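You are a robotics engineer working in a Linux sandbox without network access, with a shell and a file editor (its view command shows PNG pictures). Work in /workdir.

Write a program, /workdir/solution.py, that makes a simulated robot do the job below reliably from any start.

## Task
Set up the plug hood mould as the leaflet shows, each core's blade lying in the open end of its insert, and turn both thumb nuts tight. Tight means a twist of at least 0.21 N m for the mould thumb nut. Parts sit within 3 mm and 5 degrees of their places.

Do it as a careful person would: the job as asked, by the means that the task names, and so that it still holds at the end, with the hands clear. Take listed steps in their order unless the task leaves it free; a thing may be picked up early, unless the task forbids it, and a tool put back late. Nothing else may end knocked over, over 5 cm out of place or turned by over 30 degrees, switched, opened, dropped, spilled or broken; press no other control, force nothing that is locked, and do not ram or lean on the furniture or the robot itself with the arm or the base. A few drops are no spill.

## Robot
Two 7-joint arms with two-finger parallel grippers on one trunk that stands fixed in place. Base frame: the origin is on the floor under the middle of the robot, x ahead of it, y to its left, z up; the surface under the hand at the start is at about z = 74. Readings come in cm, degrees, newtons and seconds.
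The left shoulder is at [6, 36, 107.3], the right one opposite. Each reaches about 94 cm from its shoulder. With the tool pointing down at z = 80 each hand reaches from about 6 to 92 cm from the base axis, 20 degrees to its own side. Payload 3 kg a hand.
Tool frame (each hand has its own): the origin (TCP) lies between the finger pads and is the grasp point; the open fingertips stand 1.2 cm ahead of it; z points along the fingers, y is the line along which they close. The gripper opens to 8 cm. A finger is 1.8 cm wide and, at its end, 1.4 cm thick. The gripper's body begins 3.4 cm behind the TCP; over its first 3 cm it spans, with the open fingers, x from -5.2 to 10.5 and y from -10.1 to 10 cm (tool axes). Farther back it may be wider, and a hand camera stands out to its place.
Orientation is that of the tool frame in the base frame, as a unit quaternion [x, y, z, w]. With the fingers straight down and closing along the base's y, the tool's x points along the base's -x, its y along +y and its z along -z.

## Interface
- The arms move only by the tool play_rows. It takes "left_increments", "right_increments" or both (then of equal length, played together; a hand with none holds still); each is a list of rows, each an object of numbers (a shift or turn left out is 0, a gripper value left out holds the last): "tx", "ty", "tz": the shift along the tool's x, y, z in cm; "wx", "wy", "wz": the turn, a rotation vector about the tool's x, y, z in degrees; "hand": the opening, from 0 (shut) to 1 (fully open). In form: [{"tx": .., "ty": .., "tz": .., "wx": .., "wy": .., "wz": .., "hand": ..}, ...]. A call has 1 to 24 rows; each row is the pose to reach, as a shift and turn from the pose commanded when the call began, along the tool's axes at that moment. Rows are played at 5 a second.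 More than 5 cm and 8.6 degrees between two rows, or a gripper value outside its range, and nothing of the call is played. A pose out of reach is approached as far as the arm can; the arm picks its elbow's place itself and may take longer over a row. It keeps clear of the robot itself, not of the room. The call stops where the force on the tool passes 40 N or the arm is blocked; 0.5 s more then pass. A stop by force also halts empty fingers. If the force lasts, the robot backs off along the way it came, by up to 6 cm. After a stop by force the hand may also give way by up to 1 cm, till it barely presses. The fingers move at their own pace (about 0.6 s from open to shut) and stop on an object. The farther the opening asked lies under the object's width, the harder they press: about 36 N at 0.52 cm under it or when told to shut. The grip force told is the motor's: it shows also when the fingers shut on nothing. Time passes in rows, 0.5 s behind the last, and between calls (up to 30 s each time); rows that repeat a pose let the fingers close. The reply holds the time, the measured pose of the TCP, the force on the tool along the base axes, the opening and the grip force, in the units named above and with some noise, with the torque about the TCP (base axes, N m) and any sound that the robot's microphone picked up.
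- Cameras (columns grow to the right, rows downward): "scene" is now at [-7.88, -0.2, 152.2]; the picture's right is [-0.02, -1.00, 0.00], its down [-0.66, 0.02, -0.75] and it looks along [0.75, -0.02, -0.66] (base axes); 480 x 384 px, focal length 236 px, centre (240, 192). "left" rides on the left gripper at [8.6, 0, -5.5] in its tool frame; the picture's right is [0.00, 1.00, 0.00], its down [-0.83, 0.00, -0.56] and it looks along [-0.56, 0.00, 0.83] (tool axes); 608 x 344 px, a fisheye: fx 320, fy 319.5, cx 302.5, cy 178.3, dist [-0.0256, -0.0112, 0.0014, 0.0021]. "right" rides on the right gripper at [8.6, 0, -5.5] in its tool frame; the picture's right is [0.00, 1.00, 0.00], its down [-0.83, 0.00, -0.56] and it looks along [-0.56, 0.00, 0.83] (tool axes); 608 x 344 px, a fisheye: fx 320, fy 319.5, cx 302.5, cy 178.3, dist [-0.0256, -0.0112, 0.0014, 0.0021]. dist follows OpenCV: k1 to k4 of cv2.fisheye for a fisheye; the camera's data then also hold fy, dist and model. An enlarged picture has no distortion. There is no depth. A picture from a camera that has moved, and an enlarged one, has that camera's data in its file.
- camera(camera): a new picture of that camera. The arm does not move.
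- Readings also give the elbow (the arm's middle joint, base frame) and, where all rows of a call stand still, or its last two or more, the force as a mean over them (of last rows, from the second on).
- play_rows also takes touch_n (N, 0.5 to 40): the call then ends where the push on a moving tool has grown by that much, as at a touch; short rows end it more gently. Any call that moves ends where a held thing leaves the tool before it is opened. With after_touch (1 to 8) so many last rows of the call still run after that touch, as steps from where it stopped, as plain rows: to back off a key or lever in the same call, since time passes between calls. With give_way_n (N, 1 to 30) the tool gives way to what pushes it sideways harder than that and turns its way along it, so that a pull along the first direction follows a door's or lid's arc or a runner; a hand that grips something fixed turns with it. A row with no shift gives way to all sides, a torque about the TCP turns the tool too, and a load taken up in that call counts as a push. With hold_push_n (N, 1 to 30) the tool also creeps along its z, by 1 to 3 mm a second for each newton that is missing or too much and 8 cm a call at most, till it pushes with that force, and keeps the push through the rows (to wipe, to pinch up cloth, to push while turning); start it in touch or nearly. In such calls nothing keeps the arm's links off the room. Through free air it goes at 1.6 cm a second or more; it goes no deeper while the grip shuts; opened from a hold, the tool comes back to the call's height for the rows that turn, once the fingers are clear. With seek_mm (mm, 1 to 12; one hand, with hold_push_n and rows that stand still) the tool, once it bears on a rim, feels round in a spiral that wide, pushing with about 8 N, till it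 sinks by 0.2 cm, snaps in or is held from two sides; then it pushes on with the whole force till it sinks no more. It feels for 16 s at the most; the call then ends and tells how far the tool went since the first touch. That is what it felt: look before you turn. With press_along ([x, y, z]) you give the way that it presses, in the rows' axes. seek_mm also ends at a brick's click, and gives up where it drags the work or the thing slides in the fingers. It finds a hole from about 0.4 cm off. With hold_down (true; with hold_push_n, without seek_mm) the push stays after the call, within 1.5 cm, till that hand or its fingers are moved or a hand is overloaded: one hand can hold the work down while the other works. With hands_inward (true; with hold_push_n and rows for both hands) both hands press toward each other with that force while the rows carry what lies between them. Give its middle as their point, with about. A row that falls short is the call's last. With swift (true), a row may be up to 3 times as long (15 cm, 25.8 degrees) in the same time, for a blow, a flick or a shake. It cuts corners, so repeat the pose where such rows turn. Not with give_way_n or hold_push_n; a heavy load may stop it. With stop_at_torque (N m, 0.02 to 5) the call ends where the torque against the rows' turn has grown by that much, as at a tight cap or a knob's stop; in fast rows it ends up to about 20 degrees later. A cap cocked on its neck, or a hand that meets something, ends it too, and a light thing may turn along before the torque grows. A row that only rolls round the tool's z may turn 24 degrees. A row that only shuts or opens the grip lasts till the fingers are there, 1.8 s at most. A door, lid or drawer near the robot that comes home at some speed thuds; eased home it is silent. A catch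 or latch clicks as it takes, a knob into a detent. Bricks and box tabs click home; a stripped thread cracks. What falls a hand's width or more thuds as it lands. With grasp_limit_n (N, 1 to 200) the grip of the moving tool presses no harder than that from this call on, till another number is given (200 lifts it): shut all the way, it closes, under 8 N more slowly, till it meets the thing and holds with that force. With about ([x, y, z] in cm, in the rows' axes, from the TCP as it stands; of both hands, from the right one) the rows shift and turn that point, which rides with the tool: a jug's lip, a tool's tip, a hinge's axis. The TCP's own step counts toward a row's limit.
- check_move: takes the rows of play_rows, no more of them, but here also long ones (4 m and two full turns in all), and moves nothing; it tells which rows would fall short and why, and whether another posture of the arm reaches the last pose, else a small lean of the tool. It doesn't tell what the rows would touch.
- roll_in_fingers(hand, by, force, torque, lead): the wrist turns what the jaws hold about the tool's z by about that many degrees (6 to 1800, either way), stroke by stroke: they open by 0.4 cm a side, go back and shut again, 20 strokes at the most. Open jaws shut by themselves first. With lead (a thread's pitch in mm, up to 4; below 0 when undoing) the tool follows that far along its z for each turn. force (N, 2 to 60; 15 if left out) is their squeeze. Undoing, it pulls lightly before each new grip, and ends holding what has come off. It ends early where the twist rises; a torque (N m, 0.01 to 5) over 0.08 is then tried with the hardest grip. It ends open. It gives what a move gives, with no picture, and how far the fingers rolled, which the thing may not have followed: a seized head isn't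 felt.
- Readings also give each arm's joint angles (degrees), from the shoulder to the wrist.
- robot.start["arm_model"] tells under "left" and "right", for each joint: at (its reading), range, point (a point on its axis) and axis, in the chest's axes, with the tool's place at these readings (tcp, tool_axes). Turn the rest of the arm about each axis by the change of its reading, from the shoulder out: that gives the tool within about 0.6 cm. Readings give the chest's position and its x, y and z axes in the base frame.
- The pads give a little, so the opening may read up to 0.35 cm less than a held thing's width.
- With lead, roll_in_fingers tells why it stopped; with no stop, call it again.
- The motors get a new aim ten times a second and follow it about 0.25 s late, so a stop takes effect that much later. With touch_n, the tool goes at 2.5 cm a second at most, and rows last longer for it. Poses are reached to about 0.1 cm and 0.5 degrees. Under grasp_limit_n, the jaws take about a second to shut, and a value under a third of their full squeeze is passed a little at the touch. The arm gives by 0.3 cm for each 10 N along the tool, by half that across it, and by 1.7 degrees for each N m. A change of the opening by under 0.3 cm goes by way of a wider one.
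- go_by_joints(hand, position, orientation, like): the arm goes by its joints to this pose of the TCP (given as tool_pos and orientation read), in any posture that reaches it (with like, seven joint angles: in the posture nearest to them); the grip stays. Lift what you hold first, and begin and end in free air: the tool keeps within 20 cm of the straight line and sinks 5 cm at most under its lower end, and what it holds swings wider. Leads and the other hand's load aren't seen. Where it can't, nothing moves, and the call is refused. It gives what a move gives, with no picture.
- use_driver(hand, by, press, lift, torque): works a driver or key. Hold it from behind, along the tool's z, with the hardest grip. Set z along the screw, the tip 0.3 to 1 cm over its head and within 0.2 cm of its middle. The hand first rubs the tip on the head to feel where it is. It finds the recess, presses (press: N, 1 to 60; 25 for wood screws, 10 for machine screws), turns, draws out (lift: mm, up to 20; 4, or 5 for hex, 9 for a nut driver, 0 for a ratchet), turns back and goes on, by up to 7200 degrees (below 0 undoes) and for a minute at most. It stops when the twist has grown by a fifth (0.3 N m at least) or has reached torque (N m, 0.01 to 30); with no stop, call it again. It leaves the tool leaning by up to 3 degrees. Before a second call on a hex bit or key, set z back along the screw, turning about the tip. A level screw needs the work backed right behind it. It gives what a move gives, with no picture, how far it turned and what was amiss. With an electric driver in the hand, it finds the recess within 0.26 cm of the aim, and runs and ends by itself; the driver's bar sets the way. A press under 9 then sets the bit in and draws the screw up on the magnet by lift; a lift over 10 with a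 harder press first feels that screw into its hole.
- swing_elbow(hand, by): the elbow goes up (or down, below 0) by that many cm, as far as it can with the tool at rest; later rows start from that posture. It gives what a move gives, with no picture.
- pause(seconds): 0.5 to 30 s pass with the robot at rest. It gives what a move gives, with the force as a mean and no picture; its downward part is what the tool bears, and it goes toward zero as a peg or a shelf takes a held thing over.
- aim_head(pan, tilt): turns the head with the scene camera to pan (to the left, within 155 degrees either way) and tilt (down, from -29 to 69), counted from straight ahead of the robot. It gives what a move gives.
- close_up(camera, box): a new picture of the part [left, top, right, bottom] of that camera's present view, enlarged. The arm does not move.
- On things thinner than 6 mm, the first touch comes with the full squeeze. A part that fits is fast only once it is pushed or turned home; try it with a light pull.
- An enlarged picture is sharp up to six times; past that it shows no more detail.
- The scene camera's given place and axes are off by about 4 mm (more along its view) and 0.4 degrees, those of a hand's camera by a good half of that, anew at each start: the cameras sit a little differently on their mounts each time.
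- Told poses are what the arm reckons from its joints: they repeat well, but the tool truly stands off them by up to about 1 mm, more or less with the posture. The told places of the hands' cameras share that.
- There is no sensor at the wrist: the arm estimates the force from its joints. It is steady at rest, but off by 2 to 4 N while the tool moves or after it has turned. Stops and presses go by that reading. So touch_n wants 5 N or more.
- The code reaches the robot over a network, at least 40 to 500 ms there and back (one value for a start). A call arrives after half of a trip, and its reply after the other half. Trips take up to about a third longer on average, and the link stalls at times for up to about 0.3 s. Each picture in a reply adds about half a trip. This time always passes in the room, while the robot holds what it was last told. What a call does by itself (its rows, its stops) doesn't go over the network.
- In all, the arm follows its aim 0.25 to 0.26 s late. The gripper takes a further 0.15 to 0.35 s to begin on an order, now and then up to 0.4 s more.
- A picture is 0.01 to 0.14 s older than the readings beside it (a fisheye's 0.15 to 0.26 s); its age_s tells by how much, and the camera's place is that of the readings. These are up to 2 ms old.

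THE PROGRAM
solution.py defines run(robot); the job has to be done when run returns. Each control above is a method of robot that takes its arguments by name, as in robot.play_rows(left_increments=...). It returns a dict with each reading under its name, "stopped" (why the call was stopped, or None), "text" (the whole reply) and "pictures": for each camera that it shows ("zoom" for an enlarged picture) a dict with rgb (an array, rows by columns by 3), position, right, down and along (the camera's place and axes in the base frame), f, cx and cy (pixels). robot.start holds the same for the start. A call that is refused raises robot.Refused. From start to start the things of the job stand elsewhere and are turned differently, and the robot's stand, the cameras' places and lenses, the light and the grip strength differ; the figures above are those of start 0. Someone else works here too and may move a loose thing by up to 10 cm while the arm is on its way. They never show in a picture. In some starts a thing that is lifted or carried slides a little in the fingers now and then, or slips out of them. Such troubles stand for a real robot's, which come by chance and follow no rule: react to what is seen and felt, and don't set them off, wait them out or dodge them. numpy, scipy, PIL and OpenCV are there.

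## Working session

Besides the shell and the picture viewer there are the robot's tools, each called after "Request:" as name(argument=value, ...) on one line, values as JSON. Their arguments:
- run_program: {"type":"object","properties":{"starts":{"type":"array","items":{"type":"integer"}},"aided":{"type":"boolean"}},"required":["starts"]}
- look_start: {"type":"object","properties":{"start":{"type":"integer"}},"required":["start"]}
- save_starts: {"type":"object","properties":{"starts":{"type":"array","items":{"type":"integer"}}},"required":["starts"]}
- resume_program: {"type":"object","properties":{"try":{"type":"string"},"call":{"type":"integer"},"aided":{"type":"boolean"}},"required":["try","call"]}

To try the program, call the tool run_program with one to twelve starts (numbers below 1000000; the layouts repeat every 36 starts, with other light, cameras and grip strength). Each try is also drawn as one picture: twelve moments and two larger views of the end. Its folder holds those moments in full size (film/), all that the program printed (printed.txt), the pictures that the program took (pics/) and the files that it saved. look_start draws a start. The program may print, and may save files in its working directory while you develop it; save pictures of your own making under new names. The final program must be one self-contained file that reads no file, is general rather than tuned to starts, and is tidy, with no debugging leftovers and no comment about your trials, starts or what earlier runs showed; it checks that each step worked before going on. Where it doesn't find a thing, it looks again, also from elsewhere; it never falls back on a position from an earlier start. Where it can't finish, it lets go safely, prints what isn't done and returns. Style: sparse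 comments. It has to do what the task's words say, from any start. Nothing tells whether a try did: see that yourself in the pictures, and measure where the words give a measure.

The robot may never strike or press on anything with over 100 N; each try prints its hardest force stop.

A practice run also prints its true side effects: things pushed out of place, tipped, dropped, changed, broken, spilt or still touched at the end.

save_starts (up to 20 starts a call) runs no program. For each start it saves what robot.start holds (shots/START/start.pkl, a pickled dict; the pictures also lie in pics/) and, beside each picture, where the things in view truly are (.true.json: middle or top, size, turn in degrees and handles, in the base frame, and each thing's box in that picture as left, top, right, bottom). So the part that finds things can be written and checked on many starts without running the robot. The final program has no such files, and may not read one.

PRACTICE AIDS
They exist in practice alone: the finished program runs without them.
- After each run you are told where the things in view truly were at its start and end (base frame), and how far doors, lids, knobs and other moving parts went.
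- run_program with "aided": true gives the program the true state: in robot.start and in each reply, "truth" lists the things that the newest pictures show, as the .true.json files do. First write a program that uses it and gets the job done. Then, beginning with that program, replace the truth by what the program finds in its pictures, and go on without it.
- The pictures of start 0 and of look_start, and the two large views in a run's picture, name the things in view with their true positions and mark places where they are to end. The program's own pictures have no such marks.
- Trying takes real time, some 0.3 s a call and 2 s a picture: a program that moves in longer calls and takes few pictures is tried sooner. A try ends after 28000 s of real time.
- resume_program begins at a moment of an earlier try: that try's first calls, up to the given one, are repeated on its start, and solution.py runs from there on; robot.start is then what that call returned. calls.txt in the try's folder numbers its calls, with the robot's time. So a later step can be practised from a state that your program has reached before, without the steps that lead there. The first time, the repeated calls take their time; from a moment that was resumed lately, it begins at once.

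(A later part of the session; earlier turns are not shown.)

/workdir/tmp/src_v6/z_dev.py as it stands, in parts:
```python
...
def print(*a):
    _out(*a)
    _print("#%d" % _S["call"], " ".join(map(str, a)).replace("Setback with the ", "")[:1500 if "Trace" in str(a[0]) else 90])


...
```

Request:
run_program(starts=[169,188,190,191,192,193,194,195,196,197,198,199], aided=true)

```text
start 169: the program ran to its end; ended at 1055 s after 459 calls; force stops 1, the hardest at 40 N; side effects: none; picture: runs/024_start169/film.png
truly, at the start (base frame, cm): brass cavity insert middle [54.2, 10.5, 75.0], turned -165.0 degrees; wide core pin middle [59.7, -21.2, 75.6], turned -9.0 degrees; copper cavity insert middle [62.6, 26.3, 75.0], turned -99.0 degrees; slim core pin middle [50.4, -13.2, 75.6], turned 97.0 degrees; copper cavity insert middle [47.9, 3.8, 75.0], turned -105.0 degrees; slim core pin middle [49.2, -32.1, 75.6], turned -146.0 degrees; brass cavity insert middle [63.5, 17.8, 75.0], turned 39.0 degrees; wide core pin middle [42.9, -16.7, 75.6], turned -18.0 degrees; guide pin middle [72.6, 17.3, 76.1], turned -179.0 degrees; guide pin middle [66.8, 19.5, 74.6], turned 112.0 degrees; mould top plate middle [74.5, -2.6, 74.8], turned -96.0 degrees; sprue bush middle [69.1, -20.9, 75.2], turned -79.0 degrees; mould thumb nut middle [83.1, 5.2, 74.8], turned -176.0 degrees; mould thumb nut middle [86.7, -27.2, 74.8], turned 32.0 degrees; nylon spacer middle [60.0, -33.9, 78.3], turned -90.0 degrees; return spring middle [66.0, -33.9, 79.0], turned -90.0 degrees
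truly, at the end (base frame, cm): brass cavity insert middle [64.3, -6.4, 76.4], turned -90.0 degrees; wide core pin middle [62.2, 4.4, 77.0], turned -90.0 degrees; copper cavity insert middle [64.3, -2.8, 76.4], turned -90.0 degrees; slim core pin middle [62.2, -2.8, 77.0], turned -90.0 degrees; copper cavity insert middle [64.3, 0.8, 76.4], turned -90.0 degrees; slim core pin middle [62.2, 0.8, 77.0], turned -90.0 degrees; brass cavity insert middle [64.3, 4.4, 76.4], turned -90.0 degrees; wide core pin middle [62.2, -6.4, 77.0], turned -90.0 degrees; guide pin middle [64.3, -9.2, 77.5], turned 91.0 degrees; guide pin middle [64.3, 7.2, 77.5], turned 50.0 degrees; mould top plate middle [64.3, -1.1, 78.2], turned -90.0 degrees; sprue bush middle [64.3, -1.1, 79.2], turned -78.0 degrees; mould thumb nut middle [64.3, -11.8, 79.8], turned 124.0 degrees; mould thumb nut middle [64.3, 9.8, 79.8], turned 36.0 degrees; nylon spacer middle [60.0, -39.5, 78.3], turned -90.0 degrees; nylon spacer middle [60.0, -33.9, 78.3], turned -90.0 degrees
#203 guide pin: the guide pin is not where it was seen
#216 guide pin: the guide pin is not where it was seen
#459 The mould is set up and both thumb nuts are tight.
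#459 END calls 459 cpu 92 real 1316

start 188: the program ran to its end; ended at 1265 s after 498 calls; force stops 0; side effects: none; picture: runs/024_start188/film.png
truly, at the start (base frame, cm): brass cavity insert middle [52.3, 14.3, 75.0], turned -90.0 degrees; wide core pin middle [51.5, -9.8, 75.6], turned -37.0 degrees; copper cavity insert middle [74.1, 19.1, 75.0], turned -83.0 degrees; slim core pin middle [50.7, -0.4, 75.6], turned 70.0 degrees; copper cavity insert middle [61.1, 11.9, 75.0], turned 70.0 degrees; slim core pin middle [53.1, -20.6, 75.6], turned -65.0 degrees; brass cavity insert middle [70.6, 11.4, 75.0], turned 42.0 degrees; wide core pin middle [59.1, -12.6, 75.6], turned -3.0 degrees; guide pin middle [64.2, -22.8, 76.1], turned -115.0 degrees; guide pin middle [86.1, 6.4, 76.1], turned 16.0 degrees; mould top plate middle [80.0, -6.0, 74.8], turned -90.0 degrees; sprue bush middle [76.2, -28.7, 75.2], turned -23.0 degrees; mould thumb nut middle [85.4, 22.1, 74.8], turned 91.0 degrees; mould thumb nut middle [87.8, -8.3, 74.8], turned -161.0 degrees; nylon spacer middle [65.0, -38.9, 78.3], turned -90.0 degrees; guide rod middle [77.5, -38.9, 84.2], turned -90.0 degrees
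truly, at the end (base frame, cm): brass cavity insert middle [69.3, -11.4, 76.4], turned -90.0 degrees; wide core pin middle [67.2, -11.4, 77.0], turned -90.0 degrees; copper cavity insert middle [69.3, -7.8, 76.4], turned -91.0 degrees; slim core pin middle [67.2, -4.2, 77.0], turned -90.0 degrees; copper cavity insert middle [69.3, -4.2, 76.4], turned -90.0 degrees; slim core pin middle [67.2, -7.8, 77.0], turned -90.0 degrees; brass cavity insert middle [69.3, -0.5, 76.4], turned -90.0 degrees; wide core pin middle [67.2, -0.5, 77.0], turned -90.0 degrees; guide pin middle [69.3, -14.2, 77.5], turned 169.0 degrees; guide pin middle [69.3, 2.2, 77.5], turned 125.0 degrees; mould top plate middle [69.2, -6.1, 78.2], turned -90.0 degrees; sprue bush middle [69.2, -6.1, 79.2], turned -22.0 degrees; mould thumb nut middle [69.3, -16.8, 79.8], turned 111.0 degrees; mould thumb nut middle [69.3, 4.8, 79.8], turned 152.0 degrees; nylon spacer middle [65.0, -44.5, 78.3], turned -90.0 degrees; nylon spacer middle [65.0, -38.9, 78.3], turned -90.0 degrees
#77 copper insert: stopped in row 10 (left hand): the held thing left the tool; the commanded 
#177 wide core: stopped in row 8 (left hand): the held thing left the tool; the commanded pose 
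#434 thumb nut: stopped in row 5 (right hand): the held thing left the tool; the commanded pose
#498 The mould is set up and both thumb nuts are tight.
#498 END calls 498 cpu 93 real 1528

start 190: the program ran to its end; ended at 780 s after 343 calls; force stops 0; side effects: none; picture: runs/024_start190/film.png
truly, at the start (base frame, cm): brass cavity insert middle [53.1, 7.1, 75.0], turned -59.0 degrees; wide core pin middle [55.1, -31.1, 75.6], turned 133.0 degrees; copper cavity insert middle [64.3, 18.9, 75.0], turned -103.0 degrees; slim core pin middle [62.5, -29.9, 75.6], turned 79.0 degrees; copper cavity insert middle [59.1, 10.6, 75.0], turned -103.0 degrees; slim core pin middle [48.8, -13.6, 75.6], turned -168.0 degrees; brass cavity insert middle [66.4, 12.3, 75.0], turned -105.0 degrees; wide core pin middle [71.3, -27.8, 75.6], turned 165.0 degrees; guide pin middle [53.5, -7.0, 76.1], turned 120.0 degrees; guide pin middle [52.9, 2.4, 76.1], turned 59.0 degrees; mould top plate middle [72.7, -6.9, 74.8], turned -89.0 degrees; sprue bush middle [79.7, -31.6, 75.2], turned 32.0 degrees; mould thumb nut middle [72.2, 25.1, 74.8], turned 42.0 degrees; mould thumb nut middle [80.0, -19.0, 74.8], turned -163.0 degrees; mould bolster middle [63.0, -6.0, 77.6], turned -90.0 degrees; nylon spacer middle [60.0, -38.9, 78.3], turned -90.0 degrees
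truly, at the end (base frame, cm): brass cavity insert middle [64.3, -0.5, 76.4], turned -90.0 degrees; wide core pin middle [62.2, -0.6, 77.0], turned -90.0 degrees; copper cavity insert middle [64.3, -7.7, 76.4], turned -90.0 degrees; slim core pin middle [62.2, -4.2, 77.0], turned -90.0 degrees; copper cavity insert middle [64.3, -4.2, 76.4], turned -90.0 degrees; slim core pin middle [62.2, -7.8, 77.0], turned -90.0 degrees; brass cavity insert middle [64.2, -11.3, 76.4], turned -90.0 degrees; wide core pin middle [62.2, -11.4, 77.0], turned -90.0 degrees; guide pin middle [64.3, 2.2, 77.5], turned -150.0 degrees; guide pin middle [64.3, -14.1, 77.5], turned -16.0 degrees; mould top plate middle [64.3, -6.0, 78.2], turned -90.0 degrees; sprue bush middle [64.2, -5.9, 79.2], turned 46.0 degrees; mould thumb nut middle [64.3, 4.8, 79.8], turned -29.0 degrees; mould thumb nut middle [64.3, -16.8, 79.8], turned 170.0 degrees; nylon spacer middle [60.0, -44.5, 78.3], turned -90.0 degrees; nylon spacer middle [60.0, -38.9, 78.3], turned -90.0 degrees
#63 copper insert: the copper insert is not where it was seen
#343 The mould is set up and both thumb nuts are tight.
#343 END calls 343 cpu 63 real 1094

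start 191: the program ran to its end; ended at 788 s after 368 calls; force stops 0; side effects: none; picture: runs/024_start191/film.png
truly, at the start (base frame, cm): brass cavity insert middle [65.9, 29.1, 75.0], turned -163.0 degrees; wide core pin middle [41.1, -1.3, 75.6], turned 89.0 degrees; copper cavity insert middle [63.4, 22.2, 75.0], turned -96.0 degrees; slim core pin middle [54.1, -7.5, 75.6], turned 17.0 degrees; copper cavity insert middle [49.6, 19.2, 75.0], turned -133.0 degrees; slim core pin middle [64.2, -24.1, 75.6], turned -179.0 degrees; brass cavity insert middle [66.8, 16.0, 75.0], turned -120.0 degrees; wide core pin middle [50.9, 0.5, 75.6], turned 45.0 degrees; guide pin middle [82.5, 28.5, 76.1], turned 100.0 degrees; guide pin middle [70.3, 2.5, 76.1], turned 49.0 degrees; mould top plate middle [75.0, -1.0, 74.8], turned -90.0 degrees; sprue bush middle [84.3, -14.6, 75.2], turned 7.0 degrees; mould thumb nut middle [83.4, -9.0, 74.8], turned 57.0 degrees; mould thumb nut middle [83.2, 5.3, 74.8], turned 46.0 degrees; press iron middle [80.0, -36.7, 87.8], turned -90.0 degrees; guide rod middle [72.5, -33.9, 84.2], turned -90.0 degrees
truly, at the end (base frame, cm): brass cavity insert middle [64.3, 4.4, 76.4], turned -90.0 degrees; wide core pin middle [62.2, 4.4, 77.0], turned -90.0 degrees; copper cavity insert middle [64.3, -2.8, 76.4], turned -90.0 degrees; slim core pin middle [62.1, -2.8, 77.0], turned -90.0 degrees; copper cavity insert middle [64.3, 0.8, 76.4], turned -90.0 degrees; slim core pin middle [62.2, 0.8, 77.0], turned -90.0 degrees; brass cavity insert middle [64.3, -6.4, 76.4], turned -90.0 degrees; wide core pin middle [62.1, -6.4, 77.0], turned -90.0 degrees; guide pin middle [64.3, 7.2, 77.5], turned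 70.0 degrees; guide pin middle [64.2, -9.2, 77.5], turned -41.0 degrees; mould top plate middle [64.2, -1.0, 78.2], turned -90.0 degrees; sprue bush middle [64.2, -1.0, 79.2], turned 7.0 degrees; mould thumb nut middle [64.3, -11.8, 79.8], turned 57.0 degrees; mould thumb nut middle [64.3, 9.8, 79.8], turned 47.0 degrees; nylon spacer middle [60.0, -39.5, 78.3], turned -90.0 degrees; nylon spacer middle [60.0, -33.9, 78.3], turned -90.0 degrees
#368 The mould is set up and both thumb nuts are tight.
#368 END calls 368 cpu 48 real 1065

start 192: the program ran to its end; ended at 727 s after 344 calls; force stops 0; side effects: none; picture: runs/024_start192/film.png
truly, at the start (base frame, cm): brass cavity insert middle [55.2, 6.6, 75.0], turned -86.0 degrees; wide core pin middle [52.9, 1.5, 75.6], turned 113.0 degrees; copper cavity insert middle [67.2, 12.8, 75.0], turned -89.0 degrees; slim core pin middle [42.5, -1.5, 75.6], turned -24.0 degrees; copper cavity insert middle [50.0, -7.4, 75.0], turned -62.0 degrees; slim core pin middle [38.6, -32.5, 75.6], turned 122.0 degrees; brass cavity insert middle [63.7, 7.4, 75.0], turned -97.0 degrees; wide core pin middle [69.9, -30.9, 75.6], turned 77.0 degrees; guide pin middle [48.5, -3.2, 76.1], turned -166.0 degrees; guide pin middle [85.6, -13.1, 76.1], turned -162.0 degrees; mould top plate middle [72.2, -12.6, 74.8], turned -93.0 degrees; sprue bush middle [47.0, -25.0, 75.2], turned 102.0 degrees; mould thumb nut middle [80.9, -5.1, 74.8], turned 180.0 degrees; mould thumb nut middle [78.5, -21.6, 74.8], turned -85.0 degrees; nylon spacer middle [60.0, -43.9, 78.3], turned -90.0 degrees; return spring middle [66.0, -43.9, 79.0], turned -90.0 degrees
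truly, at the end (base frame, cm): brass cavity insert middle [64.3, -16.4, 76.4], turned -90.0 degrees; wide core pin middle [62.1, -16.4, 77.0], turned -90.0 degrees; copper cavity insert middle [64.3, -12.8, 76.4], turned -90.0 degrees; slim core pin middle [62.1, -12.8, 77.0], turned -90.0 degrees; copper cavity insert middle [64.3, -9.1, 76.4], turned -90.0 degrees; slim core pin middle [62.2, -9.2, 77.0], turned -90.0 degrees; brass cavity insert middle [64.2, -5.5, 76.4], turned -90.0 degrees; wide core pin middle [62.2, -5.6, 77.0], turned -90.0 degrees; guide pin middle [64.3, -19.1, 77.5], turned -46.0 degrees; guide pin middle [64.3, -2.8, 77.5], turned -88.0 degrees; mould top plate middle [64.3, -10.9, 78.2], turned -90.0 degrees; sprue bush middle [64.3, -11.0, 79.2], turned 102.0 degrees; mould thumb nut middle [64.3, -0.2, 79.8], turned 172.0 degrees; mould thumb nut middle [64.3, -21.8, 79.8], turned -110.0 degrees; nylon spacer middle [60.0, -49.5, 78.3], turned -90.0 degrees; nylon spacer middle [60.0, -43.9, 78.3], turned -90.0 degrees
#344 The mould is set up and both thumb nuts are tight.
#344 END calls 344 cpu 38 real 994

start 193: the program ran to its end; ended at 908 s after 410 calls; force stops 0; side effects: none; picture: runs/024_start193/film.png
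truly, at the start (base frame, cm): brass cavity insert middle [66.4, 12.0, 75.0], turned -76.0 degrees; wide core pin middle [80.0, -19.3, 75.6], turned -174.0 degrees; copper cavity insert middle [66.4, 16.6, 75.0], turned -94.0 degrees; slim core pin middle [47.4, -7.9, 75.6], turned 88.0 degrees; copper cavity insert middle [50.0, 2.2, 75.0], turned -105.0 degrees; slim core pin middle [63.3, -35.6, 75.6], turned -68.0 degrees; brass cavity insert middle [59.3, 5.5, 75.0], turned -88.0 degrees; wide core pin middle [88.3, -37.0, 75.6], turned 59.0 degrees; guide pin middle [50.0, -11.5, 76.1], turned 115.0 degrees; guide pin middle [81.3, -5.9, 76.1], turned -11.0 degrees; mould top plate middle [74.0, -11.2, 74.8], turned -91.0 degrees; sprue bush middle [51.2, -24.6, 75.2], turned -178.0 degrees; mould thumb nut middle [83.7, 21.4, 74.8], turned 51.0 degrees; mould thumb nut middle [80.9, 0.4, 74.8], turned -148.0 degrees; mould bolster middle [63.0, -11.0, 77.6], turned -90.0 degrees; guide rod middle [72.5, -43.9, 84.2], turned -90.0 degrees
truly, at the end (base frame, cm): brass cavity insert middle [64.3, -5.7, 76.4], turned -90.0 degrees; wide core pin middle [62.2, -16.4, 77.0], turned -90.0 degrees; copper cavity insert middle [64.3, -9.2, 76.4], turned -90.0 degrees; slim core pin middle [62.1, -9.2, 77.0], turned -91.0 degrees; copper cavity insert middle [64.2, -12.9, 76.4], turned -90.0 degrees; slim core pin middle [62.1, -12.8, 77.0], turned -89.0 degrees; brass cavity insert middle [64.3, -16.4, 76.4], turned -90.0 degrees; wide core pin middle [62.1, -5.6, 77.0], turned -90.0 degrees; guide pin middle [64.3, -19.2, 77.5], turned 40.0 degrees; guide pin middle [64.3, -2.8, 77.5], turned 64.0 degrees; mould top plate middle [64.2, -11.0, 78.2], turned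 -90.0 degrees; sprue bush middle [64.2, -11.0, 79.2], turned -178.0 degrees; mould thumb nut middle [64.3, -21.8, 79.8], turned -20.0 degrees; mould thumb nut middle [64.3, -0.2, 79.8], turned 129.0 degrees; nylon spacer middle [60.0, -49.5, 78.3], turned -90.0 degrees; nylon spacer middle [60.0, -43.9, 78.3], turned -90.0 degrees
#129 wide core: the wide core is not in the fingers
#410 The mould is set up and both thumb nuts are tight.
#410 END calls 410 cpu 91 real 1181

start 194: the program ran to its end; ended at 804 s after 367 calls; force stops 0; side effects: none; picture: runs/024_start194/film.png
truly, at the start (base frame, cm): brass cavity insert middle [58.4, 14.5, 75.0], turned -109.0 degrees; wide core pin middle [55.1, -7.8, 75.6], turned 21.0 degrees; copper cavity insert middle [65.7, 11.9, 75.0], turned -94.0 degrees; slim core pin middle [46.7, -10.5, 75.6], turned 90.0 degrees; copper cavity insert middle [50.1, 2.2, 75.0], turned -54.0 degrees; slim core pin middle [84.6, -12.6, 75.6], turned 4.0 degrees; brass cavity insert middle [57.9, 8.7, 75.0], turned -79.0 degrees; wide core pin middle [70.3, -8.8, 75.6], turned 166.0 degrees; guide pin middle [81.9, -5.4, 76.1], turned 46.0 degrees; guide pin middle [66.0, 5.9, 76.1], turned -166.0 degrees; mould top plate middle [76.4, -11.1, 74.8], turned -87.0 degrees; sprue bush middle [72.1, -27.6, 75.2], turned -46.0 degrees; mould thumb nut middle [83.9, 1.7, 74.8], turned -71.0 degrees; mould thumb nut middle [50.9, -22.1, 74.8], turned -31.0 degrees; mould bolster middle [63.0, -11.0, 77.6], turned -90.0 degrees; nylon spacer middle [60.0, -43.9, 78.3], turned -90.0 degrees
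truly, at the end (base frame, cm): brass cavity insert middle [64.3, -16.4, 76.4], turned -89.0 degrees; wide core pin middle [62.1, -5.6, 77.0], turned -90.0 degrees; copper cavity insert middle [64.3, -12.7, 76.4], turned -90.0 degrees; slim core pin middle [62.1, -12.7, 77.0], turned -90.0 degrees; copper cavity insert middle [64.3, -9.2, 76.4], turned -89.0 degrees; slim core pin middle [62.2, -9.2, 77.0], turned -90.0 degrees; brass cavity insert middle [64.2, -5.5, 76.4], turned -90.0 degrees; wide core pin middle [62.1, -16.4, 77.0], turned -90.0 degrees; guide pin middle [64.3, -2.8, 77.5], turned 121.0 degrees; guide pin middle [64.3, -19.1, 77.5], turned 29.0 degrees; mould top plate middle [64.3, -11.0, 78.2], turned -90.0 degrees; sprue bush middle [64.3, -11.0, 79.2], turned -46.0 degrees; mould thumb nut middle [64.2, -0.2, 79.8], turned -51.0 degrees; mould thumb nut middle [64.3, -21.8, 79.8], turned -70.0 degrees; nylon spacer middle [60.0, -49.5, 78.3], turned -90.0 degrees; nylon spacer middle [60.0, -43.9, 78.3], turned -90.0 degrees
#55 brass insert: the brass insert is not in the fingers
#367 The mould is set up and both thumb nuts are tight.
#367 END calls 367 cpu 63 real 1108

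start 195: the program ran to its end; ended at 844 s after 343 calls; force stops 1, the hardest at 40 N; side effects: none; picture: runs/024_start195/film.png
truly, at the start (base frame, cm): brass cavity insert middle [48.3, 17.6, 75.0], turned -49.0 degrees; wide core pin middle [41.0, -10.9, 75.6], turned 21.0 degrees; copper cavity insert middle [64.1, 23.0, 75.0], turned -69.0 degrees; slim core pin middle [81.5, -12.8, 75.6], turned -110.0 degrees; copper cavity insert middle [56.4, 17.1, 75.0], turned -95.0 degrees; slim core pin middle [48.3, 5.0, 75.6], turned -163.0 degrees; brass cavity insert middle [69.0, 18.1, 75.0], turned -98.0 degrees; wide core pin middle [54.1, 10.2, 75.6], turned -36.0 degrees; guide pin middle [63.9, 15.2, 76.1], turned -70.0 degrees; guide pin middle [70.2, 7.4, 76.1], turned -4.0 degrees; mould top plate middle [75.0, -1.0, 74.8], turned -90.0 degrees; sprue bush middle [50.6, -17.0, 75.2], turned 148.0 degrees; mould thumb nut middle [81.9, -1.0, 74.8], turned -49.0 degrees; mould thumb nut middle [50.8, -11.1, 74.8], turned -27.0 degrees; nylon spacer middle [60.0, -33.9, 78.3], turned -90.0 degrees; guide rod middle [72.5, -33.9, 84.2], turned -90.0 degrees
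truly, at the end (base frame, cm): brass cavity insert middle [64.3, -6.3, 76.4], turned -90.0 degrees; wide core pin middle [62.2, 4.4, 77.0], turned -90.0 degrees; copper cavity insert middle [64.3, 0.8, 76.4], turned -90.0 degrees; slim core pin middle [62.1, 0.8, 77.0], turned -90.0 degrees; copper cavity insert middle [64.3, -2.8, 76.4], turned -90.0 degrees; slim core pin middle [62.2, -2.8, 77.0], turned -90.0 degrees; brass cavity insert middle [64.3, 4.4, 76.4], turned -90.0 degrees; wide core pin middle [62.2, -6.4, 77.0], turned -90.0 degrees; guide pin middle [64.3, 7.2, 77.5], turned -70.0 degrees; guide pin middle [64.3, -9.2, 77.5], turned -97.0 degrees; mould top plate middle [64.2, -1.0, 78.2], turned -90.0 degrees; sprue bush middle [64.2, -1.1, 79.2], turned 148.0 degrees; mould thumb nut middle [64.3, 9.8, 79.8], turned -59.0 degrees; mould thumb nut middle [64.3, -11.8, 79.8], turned -55.0 degrees; nylon spacer middle [60.0, -39.5, 78.3], turned -90.0 degrees; nylon spacer middle [60.0, -33.9, 78.3], turned -90.0 degrees
#343 The mould is set up and both thumb nuts are tight.
#343 END calls 343 cpu 44 real 1087

start 196: the program ran to its end; ended at 1066 s after 395 calls; force stops 0; side effects: none; picture: runs/024_start196/film.png
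truly, at the start (base frame, cm): brass cavity insert middle [61.4, 19.4, 75.0], turned -57.0 degrees; wide core pin middle [69.4, -29.6, 75.6], turned 172.0 degrees; copper cavity insert middle [70.8, 21.6, 75.0], turned -84.0 degrees; slim core pin middle [52.8, -26.5, 75.6], turned -85.0 degrees; copper cavity insert middle [50.6, 5.5, 75.0], turned -85.0 degrees; slim core pin middle [88.5, -32.2, 75.6], turned -171.0 degrees; brass cavity insert middle [72.9, 11.3, 75.0], turned -69.0 degrees; wide core pin middle [54.1, -2.5, 75.6], turned 164.0 degrees; guide pin middle [58.3, -4.3, 76.1], turned 46.0 degrees; guide pin middle [57.5, 10.9, 76.1], turned 58.0 degrees; mould top plate middle [79.8, -6.2, 74.8], turned -93.0 degrees; sprue bush middle [86.7, 6.4, 75.2], turned -1.0 degrees; mould thumb nut middle [87.1, -1.8, 74.8], turned -112.0 degrees; mould thumb nut middle [74.3, -22.5, 74.8], turned -91.0 degrees; nylon spacer middle [65.0, -38.9, 78.3], turned -90.0 degrees; mould bolster middle [68.0, -6.0, 77.6], turned -90.0 degrees
truly, at the end (base frame, cm): brass cavity insert middle [69.2, -11.4, 76.4], turned -90.0 degrees; wide core pin middle [67.1, -0.5, 77.0], turned -90.0 degrees; copper cavity insert middle [69.2, -4.2, 76.4], turned -90.0 degrees; slim core pin middle [67.1, -7.8, 77.0], turned -90.0 degrees; copper cavity insert middle [69.2, -7.7, 76.4], turned -90.0 degrees; slim core pin middle [67.1, -4.2, 77.0], turned -90.0 degrees; brass cavity insert middle [69.2, -0.6, 76.4], turned -90.0 degrees; wide core pin middle [67.0, -11.4, 77.0], turned -90.0 degrees; guide pin middle [69.2, -14.1, 77.5], turned 166.0 degrees; guide pin middle [69.2, 2.2, 77.5], turned 148.0 degrees; mould top plate middle [69.1, -5.9, 78.2], turned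 -90.0 degrees; sprue bush middle [69.1, -5.9, 79.2], turned -1.0 degrees; mould thumb nut middle [69.2, 4.8, 79.8], turned 118.0 degrees; mould thumb nut middle [69.2, -16.8, 79.8], turned -145.0 degrees; nylon spacer middle [65.0, -44.5, 78.3], turned -90.0 degrees; nylon spacer middle [65.0, -38.9, 78.3], turned -90.0 degrees
#395 The mould is set up and both thumb nuts are tight.
#395 END calls 395 cpu 54 real 1446

start 197: the program ran to its end; ended at 885 s after 354 calls; force stops 0; side effects: none; picture: runs/024_start197/film.png
truly, at the start (base frame, cm): brass cavity insert middle [58.8, 18.5, 75.0], turned -82.0 degrees; wide core pin middle [65.6, -21.2, 75.6], turned -19.0 degrees; copper cavity insert middle [66.0, 22.4, 75.0], turned -89.0 degrees; slim core pin middle [49.8, -8.1, 75.6], turned -42.0 degrees; copper cavity insert middle [46.6, 13.3, 75.0], turned -75.0 degrees; slim core pin middle [51.3, 0.1, 75.6], turned -56.0 degrees; brass cavity insert middle [65.2, 15.6, 75.0], turned -66.0 degrees; wide core pin middle [81.8, -13.1, 75.6], turned 177.0 degrees; guide pin middle [44.0, 4.6, 76.1], turned 69.0 degrees; guide pin middle [80.4, -0.5, 76.1], turned -136.0 degrees; mould top plate middle [74.9, 1.1, 74.8], turned 94.0 degrees; sprue bush middle [71.0, -25.3, 75.2], turned 12.0 degrees; mould thumb nut middle [82.4, 7.9, 74.8], turned -76.0 degrees; mould thumb nut middle [72.2, -15.0, 74.8], turned -1.0 degrees; guide rod middle [72.5, -33.9, 84.2], turned -90.0 degrees; press iron middle [80.0, -36.7, 87.8], turned -90.0 degrees
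truly, at the end (base frame, cm): brass cavity insert middle [64.3, -6.3, 76.4], turned -90.0 degrees; wide core pin middle [62.1, -6.4, 77.0], turned -90.0 degrees; copper cavity insert middle [64.3, -2.7, 76.4], turned -90.0 degrees; slim core pin middle [62.2, -2.7, 77.0], turned -90.0 degrees; copper cavity insert middle [64.3, 0.8, 76.4], turned -90.0 degrees; slim core pin middle [62.1, 0.9, 77.0], turned -90.0 degrees; brass cavity insert middle [64.3, 4.5, 76.4], turned -90.0 degrees; wide core pin middle [62.2, 4.4, 77.0], turned -90.0 degrees; guide pin middle [64.3, -9.1, 77.5], turned -7.0 degrees; guide pin middle [64.3, 7.3, 77.5], turned -61.0 degrees; mould top plate middle [64.3, -0.9, 78.2], turned 90.0 degrees; sprue bush middle [64.3, -0.8, 79.2], turned 27.0 degrees; mould thumb nut middle [64.2, 9.8, 79.8], turned -115.0 degrees; mould thumb nut middle [64.3, -11.8, 79.8], turned -28.0 degrees; nylon spacer middle [60.0, -39.5, 78.3], turned -90.0 degrees; nylon spacer middle [60.0, -33.9, 78.3], turned -90.0 degrees
#84 copper insert: stopped in row 10 (left hand): the held thing left the tool; the commanded 
#354 The mould is set up and both thumb nuts are tight.
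#354 END calls 354 cpu 59 real 1155

start 198: the program ran to its end; ended at 1001 s after 436 calls; force stops 0; side effects: none; picture: runs/024_start198/film.png
truly, at the start (base frame, cm): brass cavity insert middle [58.1, 25.3, 75.0], turned -87.0 degrees; wide core pin middle [53.5, -8.3, 75.6], turned 4.0 degrees; copper cavity insert middle [67.3, 21.4, 75.0], turned -74.0 degrees; slim core pin middle [72.7, -26.3, 75.6], turned 92.0 degrees; copper cavity insert middle [40.2, 5.6, 75.0], turned -114.0 degrees; slim core pin middle [47.2, 2.9, 75.6], turned 18.0 degrees; brass cavity insert middle [56.9, 15.0, 75.0], turned -72.0 degrees; wide core pin middle [81.9, 11.2, 75.6], turned 84.0 degrees; guide pin middle [80.1, -10.8, 76.1], turned -115.0 degrees; guide pin middle [51.8, 7.3, 76.1], turned -73.0 degrees; mould top plate middle [73.0, -1.2, 74.8], turned -89.0 degrees; sprue bush middle [65.0, -26.2, 75.2], turned -110.0 degrees; mould thumb nut middle [80.5, 4.4, 74.8], turned 80.0 degrees; mould thumb nut middle [53.0, 0.9, 74.8], turned -116.0 degrees; nylon spacer middle [60.0, -33.9, 78.3], turned -90.0 degrees; return spring middle [66.0, -33.9, 79.0], turned -90.0 degrees
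truly, at the end (base frame, cm): brass cavity insert middle [64.3, -6.4, 76.4], turned -90.0 degrees; wide core pin middle [62.2, 4.4, 77.0], turned -90.0 degrees; copper cavity insert middle [64.3, -2.7, 76.4], turned -90.0 degrees; slim core pin middle [62.2, 0.8, 77.0], turned -90.0 degrees; copper cavity insert middle [64.3, 0.8, 76.4], turned -90.0 degrees; slim core pin middle [62.2, -2.8, 77.0], turned -90.0 degrees; brass cavity insert middle [64.3, 4.4, 76.4], turned -90.0 degrees; wide core pin middle [62.2, -6.4, 77.0], turned -90.0 degrees; guide pin middle [64.3, 7.2, 77.5], turned -26.0 degrees; guide pin middle [64.3, -9.2, 77.5], turned -164.0 degrees; mould top plate middle [64.3, -1.1, 78.2], turned -90.0 degrees; sprue bush middle [64.3, -1.1, 79.2], turned -111.0 degrees; mould thumb nut middle [64.3, 9.8, 79.8], turned 87.0 degrees; mould thumb nut middle [64.3, -11.8, 79.8], turned -128.0 degrees; nylon spacer middle [60.0, -39.5, 78.3], turned -90.0 degrees; nylon spacer middle [60.0, -33.9, 78.3], turned -90.0 degrees
#118 wide core: stopped in row 9 (left hand): the held thing left the tool; the commanded pose 
#291 thumb nut: the thumb nut is not in the fingers
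#305 thumb nut: the thumb nut is not where it was seen
#436 The mould is set up and both thumb nuts are tight.
#436 END calls 436 cpu 87 real 1297

start 199: the program ran to its end; ended at 914 s after 419 calls; force stops 0; side effects: none; picture: runs/024_start199/film.png
truly, at the start (base frame, cm): brass cavity insert middle [57.4, 11.3, 75.0], turned -78.0 degrees; wide core pin middle [56.6, -33.3, 75.6], turned 108.0 degrees; copper cavity insert middle [65.4, 15.2, 75.0], turned -81.0 degrees; slim core pin middle [53.0, -17.8, 75.6], turned 104.0 degrees; copper cavity insert middle [53.8, 3.0, 75.0], turned -92.0 degrees; slim core pin middle [70.6, -27.4, 75.6], turned 129.0 degrees; brass cavity insert middle [63.7, 7.9, 75.0], turned -112.0 degrees; wide core pin middle [54.8, -23.8, 75.6], turned -152.0 degrees; guide pin middle [54.6, -7.0, 76.1], turned -106.0 degrees; guide pin middle [79.6, -11.2, 76.1], turned -90.0 degrees; mould top plate middle [74.6, -9.6, 74.8], turned -88.0 degrees; sprue bush middle [83.3, -20.8, 75.2], turned -49.0 degrees; mould thumb nut middle [83.3, 0.7, 74.8], turned -74.0 degrees; mould thumb nut middle [73.3, -37.2, 74.8], turned 65.0 degrees; mould bolster middle [63.0, -11.0, 77.6], turned -90.0 degrees; nylon spacer middle [60.0, -43.9, 78.3], turned -90.0 degrees
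truly, at the end (base frame, cm): brass cavity insert middle [64.3, -16.4, 76.4], turned -90.0 degrees; wide core pin middle [62.2, -5.5, 77.0], turned -90.0 degrees; copper cavity insert middle [64.3, -12.8, 76.4], turned -90.0 degrees; slim core pin middle [62.2, -12.8, 77.0], turned -90.0 degrees; copper cavity insert middle [64.3, -9.2, 76.4], turned -90.0 degrees; slim core pin middle [62.2, -9.2, 77.0], turned -90.0 degrees; brass cavity insert middle [64.3, -5.6, 76.4], turned -90.0 degrees; wide core pin middle [62.2, -16.3, 77.0], turned -90.0 degrees; guide pin middle [64.3, -19.1, 77.5], turned 179.0 degrees; guide pin middle [64.3, -2.8, 77.5], turned -1.0 degrees; mould top plate middle [64.2, -11.0, 78.2], turned -90.0 degrees; sprue bush middle [64.2, -11.0, 79.2], turned -49.0 degrees; mould thumb nut middle [64.3, -0.2, 79.8], turned -172.0 degrees; mould thumb nut middle [64.3, -21.8, 79.8], turned 54.0 degrees; nylon spacer middle [60.0, -49.5, 78.3], turned -90.0 degrees; nylon spacer middle [60.0, -43.9, 78.3], turned -90.0 degrees
#171 slim core: stopped in row 16 (right hand): the held thing left the tool; the commanded pos
#419 The mould is set up and both thumb nuts are tight.
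#419 END calls 419 cpu 84 real 1222
```

```bash
cd /workdir; python3 tools/odd.py 024 | cut -c1-210 | head -50
```

```text
start169 #46 short brass insert 0.87 | #87 short copper insert 0.8 | .94 FORCE | #193 short guide pin 0.85 | #391 RAKE thumb nut
start188 #100 short copper insert 0.85 | #106 short copper insert 0.89 | #112 short copper insert 0.89 | #116 short copper insert 0.86 | #120 short copper insert 0.9 | #124 short copper insert 0.88 | #128 short
start190 
start191 
start192 
start193 #94 short copper insert 0.88 | #151 DRAG wide core
start194 
start195 .58 FORCE
start196 #185 short guide pin 0.92
start197 
start198 
start199 #76 short copper insert 0.77 | #82 short copper insert 0.82 | #88 short copper insert 0.89 | #92 short copper insert 0.92 | #197 load slim core 0.439 !0.898 {0.02 -0.00 -0.05 h0 T92}
```

```bash
cd /workdir && awk '/^#77 /,/^#150 /' runs/024_start188/trace.txt | grep -E "^#[0-9]+ (load|aim|short|inspect|plan|seat)|Setback" | cut -c1-250 | head -40; echo; awk '/^#6[0-9] /,/^#100 /' runs/024_start199/trace.txt | grep -E "^#[0-9]+ (load|aim|short|inspect|plan|seat)|Setback" | cut -c1-250 | head -20
```

```text
#60 short [ 0.03  0.03 -0.05] [0. 0.] 
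#63 aim [ 0.09 -0.04  0.04 -0.04 -0.03 -0.33] [0.88 1.  ] v063_010_aim.jpg
#63 seat brass insert[64.34 -5.67 76.45] h-0 t0 s0.68 e10.5 {0.04 -0.07 0.05 h-0 T0} [ 0.03 -0.03 -0.  ] [brass insert[64.36 -5.64 76.85] h-0 t6 s0.48 e6.9 {0.06 -0.04 0.45 h-0 T0}; brass insert[64.31 -5.71 77.42] h-0 t3 s0.21 e0.6 {WRONG 0.01 -0.11 
#63 plan copper insert[53.71  2.84 75.01] h-1 t0 s0.68 e13.5 {-0.09 -0.16 0.01 h1 T0} copper insert@-1.8 -> Move(right c2.29 w4.0 hc0.6 open6.2/5.2 pick y89 l0 end y91 l0 SEAT sl0 at[0.  0.  2.1]) (0.3s) 
#63 plan copper insert[65.09 15.11 75.01] h10 t0 s0.66 e10.8 {-0.31 -0.09 0.01 h1 T0} copper insert@-1.8 -> Move(right c1.68 w4.0 hc0.6 open6.2/5.2 pick y100 l0 end y91 l0 SEAT sl0 at[0.  0.  2.1]) (0.2s) 
#65 inspect right copper insert[65.09 15.11 75.01] h10 t0 s0.66 e10.8 {-0.31 -0.09 0.01 h1 T0} -> copper insert[65.38 15.17 75.  ] h9 t0 s0.78 e15.9 {-0.02 -0.03 -0.00 h0 T0} (0.5s) 
#65 plan copper insert[65.38 15.17 75.  ] h9 t0 s0.78 e15.9 {-0.02 -0.03 -0.00 h0 T0} copper insert@-1.8 -> Move(right c1.81 w4.0 hc0.6 open6.2/5.2 pick y99 l0 end y91 l0 SEAT sl0 at[0.  0.  2.1]) (0.2s) 
#73 load [-0.06  0.02  0.01  0.17 -0.15 -0.09] 0.736 slid [-0.09  0.02  0.04  0.3  -0.48 -0.12] 0.748 copper insert[ 64.34 -12.77  78.42] h1 t0 s0.74 e0.0 {-0.06 0.03 0.02 h-0 T0} v073_013_load.jpg
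#73 aim [-0.01 -0.02  0.04 -0.01  0.01 -0.3 ] [0.79 1.  ] v073_014_aim.jpg
#76 short [0.02 0.07 0.77] [0. 0.] 
#79 load [-0.03 -0.01  0.    0.17 -0.05 -0.09] 0.728 slid [-0.07 -0.01  0.04  0.22  0.1  -0.1 ] 0.732 copper insert[ 64.32 -12.89  78.39] h0 t0 s0.73 e0.0 {0.02 0.01 -0.01 h-1 T0} v079_015_load.jpg
#79 aim [ 0.02 -0.03  0.05 -0.03 -0.   -0.28] [0.8 1. ] v079_016_aim.jpg
#82 short [0.02 0.08 0.82] [0. 0.] 
#85 load [ 0.02  0.01  0.01  0.07 -0.08 -0.  ] 0.742 slid [ 0.02  0.01  0.01  0.11 -0.33  0.06] 0.735 copper insert[ 64.38 -12.9   78.33] h0 t0 s0.74 e0.0 {-0.02 0.00 -0.07 h-1 T0} v085_017_load.jpg
#85 aim [ 0.01 -0.04  0.04 -0.03 -0.   -0.26] [0.8 1. ] v085_018_aim.jpg
#88 short [ 0.08 -0.05  0.89] [0. 0.] 
#92 short [0.15 0.04 0.92] [0.13 0.  ] 
#95 short [ 0.02  0.1  -0.07] [0.07 0.11] 
#98 aim [ 0.03 -0.03  0.04 -0.05  0.01 -0.34] [0.86 1.  ] v098_019_aim.jpg
#98 seat copper insert[ 64.35 -12.86  76.46] h-0 t0 s0.75 e12.0 {0.05 -0.06 0.06 h-0 T0} [ 0.02 -0.02  0.  ] [copper insert[ 64.36 -12.85  76.83] h1 t2 s0.53 e7.0 {0.06 -0.05 0.43 h1 T0}; copper insert[ 64.35 -12.81  77.49] h-2 t2 s0.28 e4.0 {WRONG 0
```

```bash
cd /workdir && python3 tools/hist.py 024_start188 "copper insert" 85 150 2>&1 | cut -c1-220 | head -40;  grep -E "^#(9[0-9]|1[0-5][0-9]) (load|aim|short|seat)" runs/024_start188/trace.txt | cut -c1-200 | head -30
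```

```text
#86 found cop[61.3 11.9 74.9] h160 t0 s0.6 e13.0; cop[72.9 11.4 74.9] h6 t0 s0.6 e11.1
#86 plan cop[61.3 11.9 74.9] h160 t0 s0.6 e13.0 cop@-1.8 -> Move(left c2.2 w4.0 hc0.6 open6.2/5.2 pick y70 l0 end y-90 l0 SEAT sl0 at[0. 0. 2.1]) (0.3s)
#86 plan cop[72.9 11.4 74.9] h6 t0 s0.6 e11.1 cop@-1.8 -> Move(left c1.8 w4.0 hc0.6 open6.2/5.2 pick y-84 l0 end y-90 l0 SEAT sl0 at[0. 0. 2.1]) (0.1s)
#89 inspect left cop[72.9 11.4 74.9] h6 t0 s0.6 e11.1 -> cop[72.8 11.4 74.9] h6 t0 s0.6 e13.2 (0.5s)
#89 plan cop[72.8 11.4 74.9] h6 t0 s0.6 e13.2 cop@-1.8 -> Move(left c1.3 w4.0 hc0.6 open6.2/5.2 pick y-84 l0 end y-90 l0 SEAT sl0 at[0. 0. 2.1]) (0.1s)
#134 plan cop[61.3 11.9 74.9] h160 t0 s0.6 e13.0 cop@1.8 -> Move(left c2.2 w4.0 hc0.6 open6.2/5.2 pick y70 l0 end y-90 l0 SEAT sl0 at[0. 0. 2.1]) (0.3s)
#137 inspect left cop[61.3 11.9 74.9] h160 t0 s0.6 e13.0 -> cop[61.1 11.8 74.9] h160 t0 s0.7 e15.2 (0.6s)
#137 plan cop[61.1 11.8 74.9] h160 t0 s0.7 e15.2 cop@1.8 -> Move(left c1.8 w4.0 hc0.6 open6.2/5.2 pick y70 l0 end y-90 l0 SEAT sl0 at[0. 0. 2.1]) (0.2s)
#97 load [-0.05  0.06 -0.01 -0.18 -0.33  0.08] 0.681 slid [-0.07  0.06  0.06 -0.31 -2.83  0.13] 0.747 copper insert[69.44 -7.84 78.48] h-0 t1 s0.68 e0.0 {0.04 -0.14 -0.12 h-0 T1} v097_015_load.jpg
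#97 aim [ 0.03  0.04  0.04 -0.06 -0.03 -0.05] [0.81 1.  ] v097_016_aim.jpg
#100 short [ 0.03 -0.04  0.85] [0. 0.] 
#103 load [ 0.01 -0.    0.01 -0.06 -0.23  0.02] 0.638 slid [ 0.08  0.    0.   -0.14 -2.54  0.02] 0.710 copper insert[69.4  -7.74 78.27] h-0 t0 s0.64 e0.0 {0.00 -0.14 -0.13 h-0 T0} v103_017_load.jpg
#103 aim [ 0.01  0.02  0.04 -0.06 -0.02 -0.05] [0.81 1.  ] v103_018_aim.jpg
#106 short [0.02 0.   0.89] [0. 0.] 
#109 load [-0.03  0.   -0.01 -0.05 -0.32  0.02] 0.670 slid [ 0.02 -0.   -0.02 -0.17 -2.15  0.06] 0.736 copper insert[69.32 -7.79 78.29] h-0 t0 s0.67 e0.0 {0.02 -0.19 -0.11 h-0 T0} v109_019_load.jpg
#109 aim [-0.01  0.01  0.05 -0.05 -0.01 -0.06] [0.82 1.  ] v109_020_aim.jpg
#112 short [0.03 0.02 0.89] [0. 0.] 
#116 short [0.1  0.03 0.86] [0.13 0.  ] 
#120 short [0.1  0.09 0.9 ] [0.07 0.11] 
#124 short [-0.03  0.13  0.88] [-0.06  0.11] 
#128 short [-0.09 -0.02  0.87] [-0.13  0.  ] 
#131 short [-0.05 -0.13 -0.08] [-0.07 -0.11] 
#134 aim [-0.01  0.06  0.06  0.08 -0.03  0.03] [0.86 1.  ] v134_021_aim.jpg
#134 seat copper insert[69.33 -7.7  76.42] h-1 t0 s0.83 e13.5 {0.03 0.10 0.02 h-0 T0} [-0.02  0.06  0.  ] [copper insert[69.33 -7.8  76.77] h-0 t4 s0.47 e5.9 {0.03 -0.00 0.37 h1 T0}; copper insert[69.
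#146 load [-0.06  0.06  0.03 -0.1  -0.04  0.04] 0.687 slid [-0.12  0.05  0.14 -0.17 -2.4   0.07] 0.753 copper insert[69.36 -4.23 78.37] h-0 t0 s0.69 e0.0 {0.06 -0.13 -0.03 h-0 T0} v146_024_load.jpg
#146 aim [-0.03  0.03  0.07 -0.01 -0.05 -0.06] [0.8 1. ] v146_025_aim.jpg
#148 short [-0.06 -0.04 -0.09] [0. 0.] 
#151 aim [-0.01  0.04  0.08  0.08 -0.02 -0.  ] [0.81 1.  ] v151_026_aim.jpg
#151 seat copper insert[69.32 -4.1  76.44] h-1 t0 s0.82 e13.5 {0.02 0.00 0.04 h-1 T0} [-0.04  0.09  0.  ] [copper insert[69.33 -4.2  76.78] h2 t10 s0.51 e6.2 {0.03 -0.10 0.38 h2 T0}; copper insert[69.
```

```bash
cd /workdir && grep -E "^ *\.(9[2-6]) " runs/024_start169/trace.txt | cut -c1-260;  grep -E "^ *\.(5[6-9]|60) " runs/024_start195/trace.txt | cut -c1-260; python3 - <<'E'
import pickle
for run,c in(('024_start169',94),('024_start195',58)):
    log=pickle.load(open(f'/workdir/runs/{run}/log.pkl','rb'))[1]
    print(log[c-1][1]); print(log[c-1][2]['text'][:420])
E
```

```text
   .92 play l n13 {'touch_n': 7} t197 [64.36, -2.89, 78.62] F [1.9, -1.3, -0.9] w 3.99 33.7 q [26, 49, 10, 88, -11, 43, -51] stopped in row 7 (left hand): the force on the tool changed by as much as was asked; the commanded pose now lies on the row's line, as 
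   .93 play l n9 {'touch_n': 7} t199 [64.32, -2.87, 77.74] F [-2.2, -4.7, 0.2] w 3.99 34.1 q [26, 50, 10, 88, -11, 43, -51] 
   .94 play l n1  t200 [64.33, -2.81, 77.7] F [-1.8, -1.0, -1.0] w 5.19 0.0 q [26, 50, 10, 88, -11, 43, -50] stopped in row 1 (left hand): the force on the tool passed its limit at 40 N (the readings are from after the stop); the commanded pose is now the meas
   .95 play l n1  t202 [64.31, -2.82, 77.7] F [-1.8, -1.4, -2.2] w 5.19 0.0 q [26, 50, 9, 88, -11, 42, -50] 
   .96 play l n9  t205 [64.31, -2.77, 83.69] F [-3.8, -1.9, -2.9] w 5.19 0.1 q [25, 44, 11, 90, -10, 47, -51] 
   .56 play l n3  t130 [64.32, 4.52, 79.05] F [-0.5, 0.2, -1.6] w 3.98 31.8 q [11, 45, 19, 99, -21, 41, -49] 
   .57 play l n13 {'touch_n': 7} t133 [64.36, 4.49, 77.72] F [-1.6, -0.1, 2.8] w 3.98 31.6 q [11, 46, 19, 98, -22, 39, -48] 
   .58 play l n1  t134 [64.33, 4.51, 77.68] F [-0.5, -0.9, 0.7] w 5.17 0.0 q [11, 46, 19, 98, -22, 39, -48] stopped in row 1 (left hand): the force on the tool passed its limit at 40 N (the readings are from after the stop); the commanded pose is now the measu
   .59 play l n1  t136 [64.32, 4.5, 77.68] F [-0.3, 0.8, 1.0] w 5.17 0.0 q [11, 46, 19, 98, -22, 39, -48] 
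   .60 play l n9  t139 [64.31, 4.51, 83.75] F [-0.1, -0.2, 0.7] w 5.17 0.1 q [10, 40, 21, 100, -19, 44, -50] 
{'left_increments': [{'tx': 0.0, 'ty': 0.0, 'tz': 0.0, 'wx': 0.0, 'wy': 0.0, 'wz': 0.0, 'hand': 0.65}]}
time_s: 200.2
left_tool_pos: [64.33, -2.81, 77.7]
left_orientation: [0.707, 0.707, 0.001, -0.001]
left_contact_force: [-1.8, -1.0, -1.0]
left_mean force: [-3.51, -3.73, 3.32]
left_wrist_torque: [0.16, -0.06, 0.17]
left_gripper_width: 5.19
left_gripper_force: 0.0
left_joint angles: [25.6, 50.3, 9.5, 88.1, -10.9, 42.6, -50.2]
left_elbow: [31.99, 22.01, 121.19]
right_tool_pos: [36.08, -48.13, 105.95]
right_orientation: 
{'left_increments': [{'tx': 0.0, 'ty': 0.0, 'tz': 0.0, 'wx': 0.0, 'wy': 0.0, 'wz': 0.0, 'hand': 0.65}]}
time_s: 134.5
left_tool_pos: [64.33, 4.51, 77.68]
left_orientation: [0.708, 0.706, 0.001, -0.002]
left_contact_force: [-0.5, -0.9, 0.7]
left_mean force: [-2.2, 0.35, 5.9]
left_wrist_torque: [-0.04, 0.06, 0.19]
left_gripper_width: 5.17
left_gripper_force: 0.0
left_joint angles: [11.2, 46.4, 18.7, 98.2, -21.8, 39.3, -48.5]
left_elbow: [33.22, 27.89, 123.4]
right_tool_pos: [35.97, -47.97, 106.02]
right_orientation: [-0.
```

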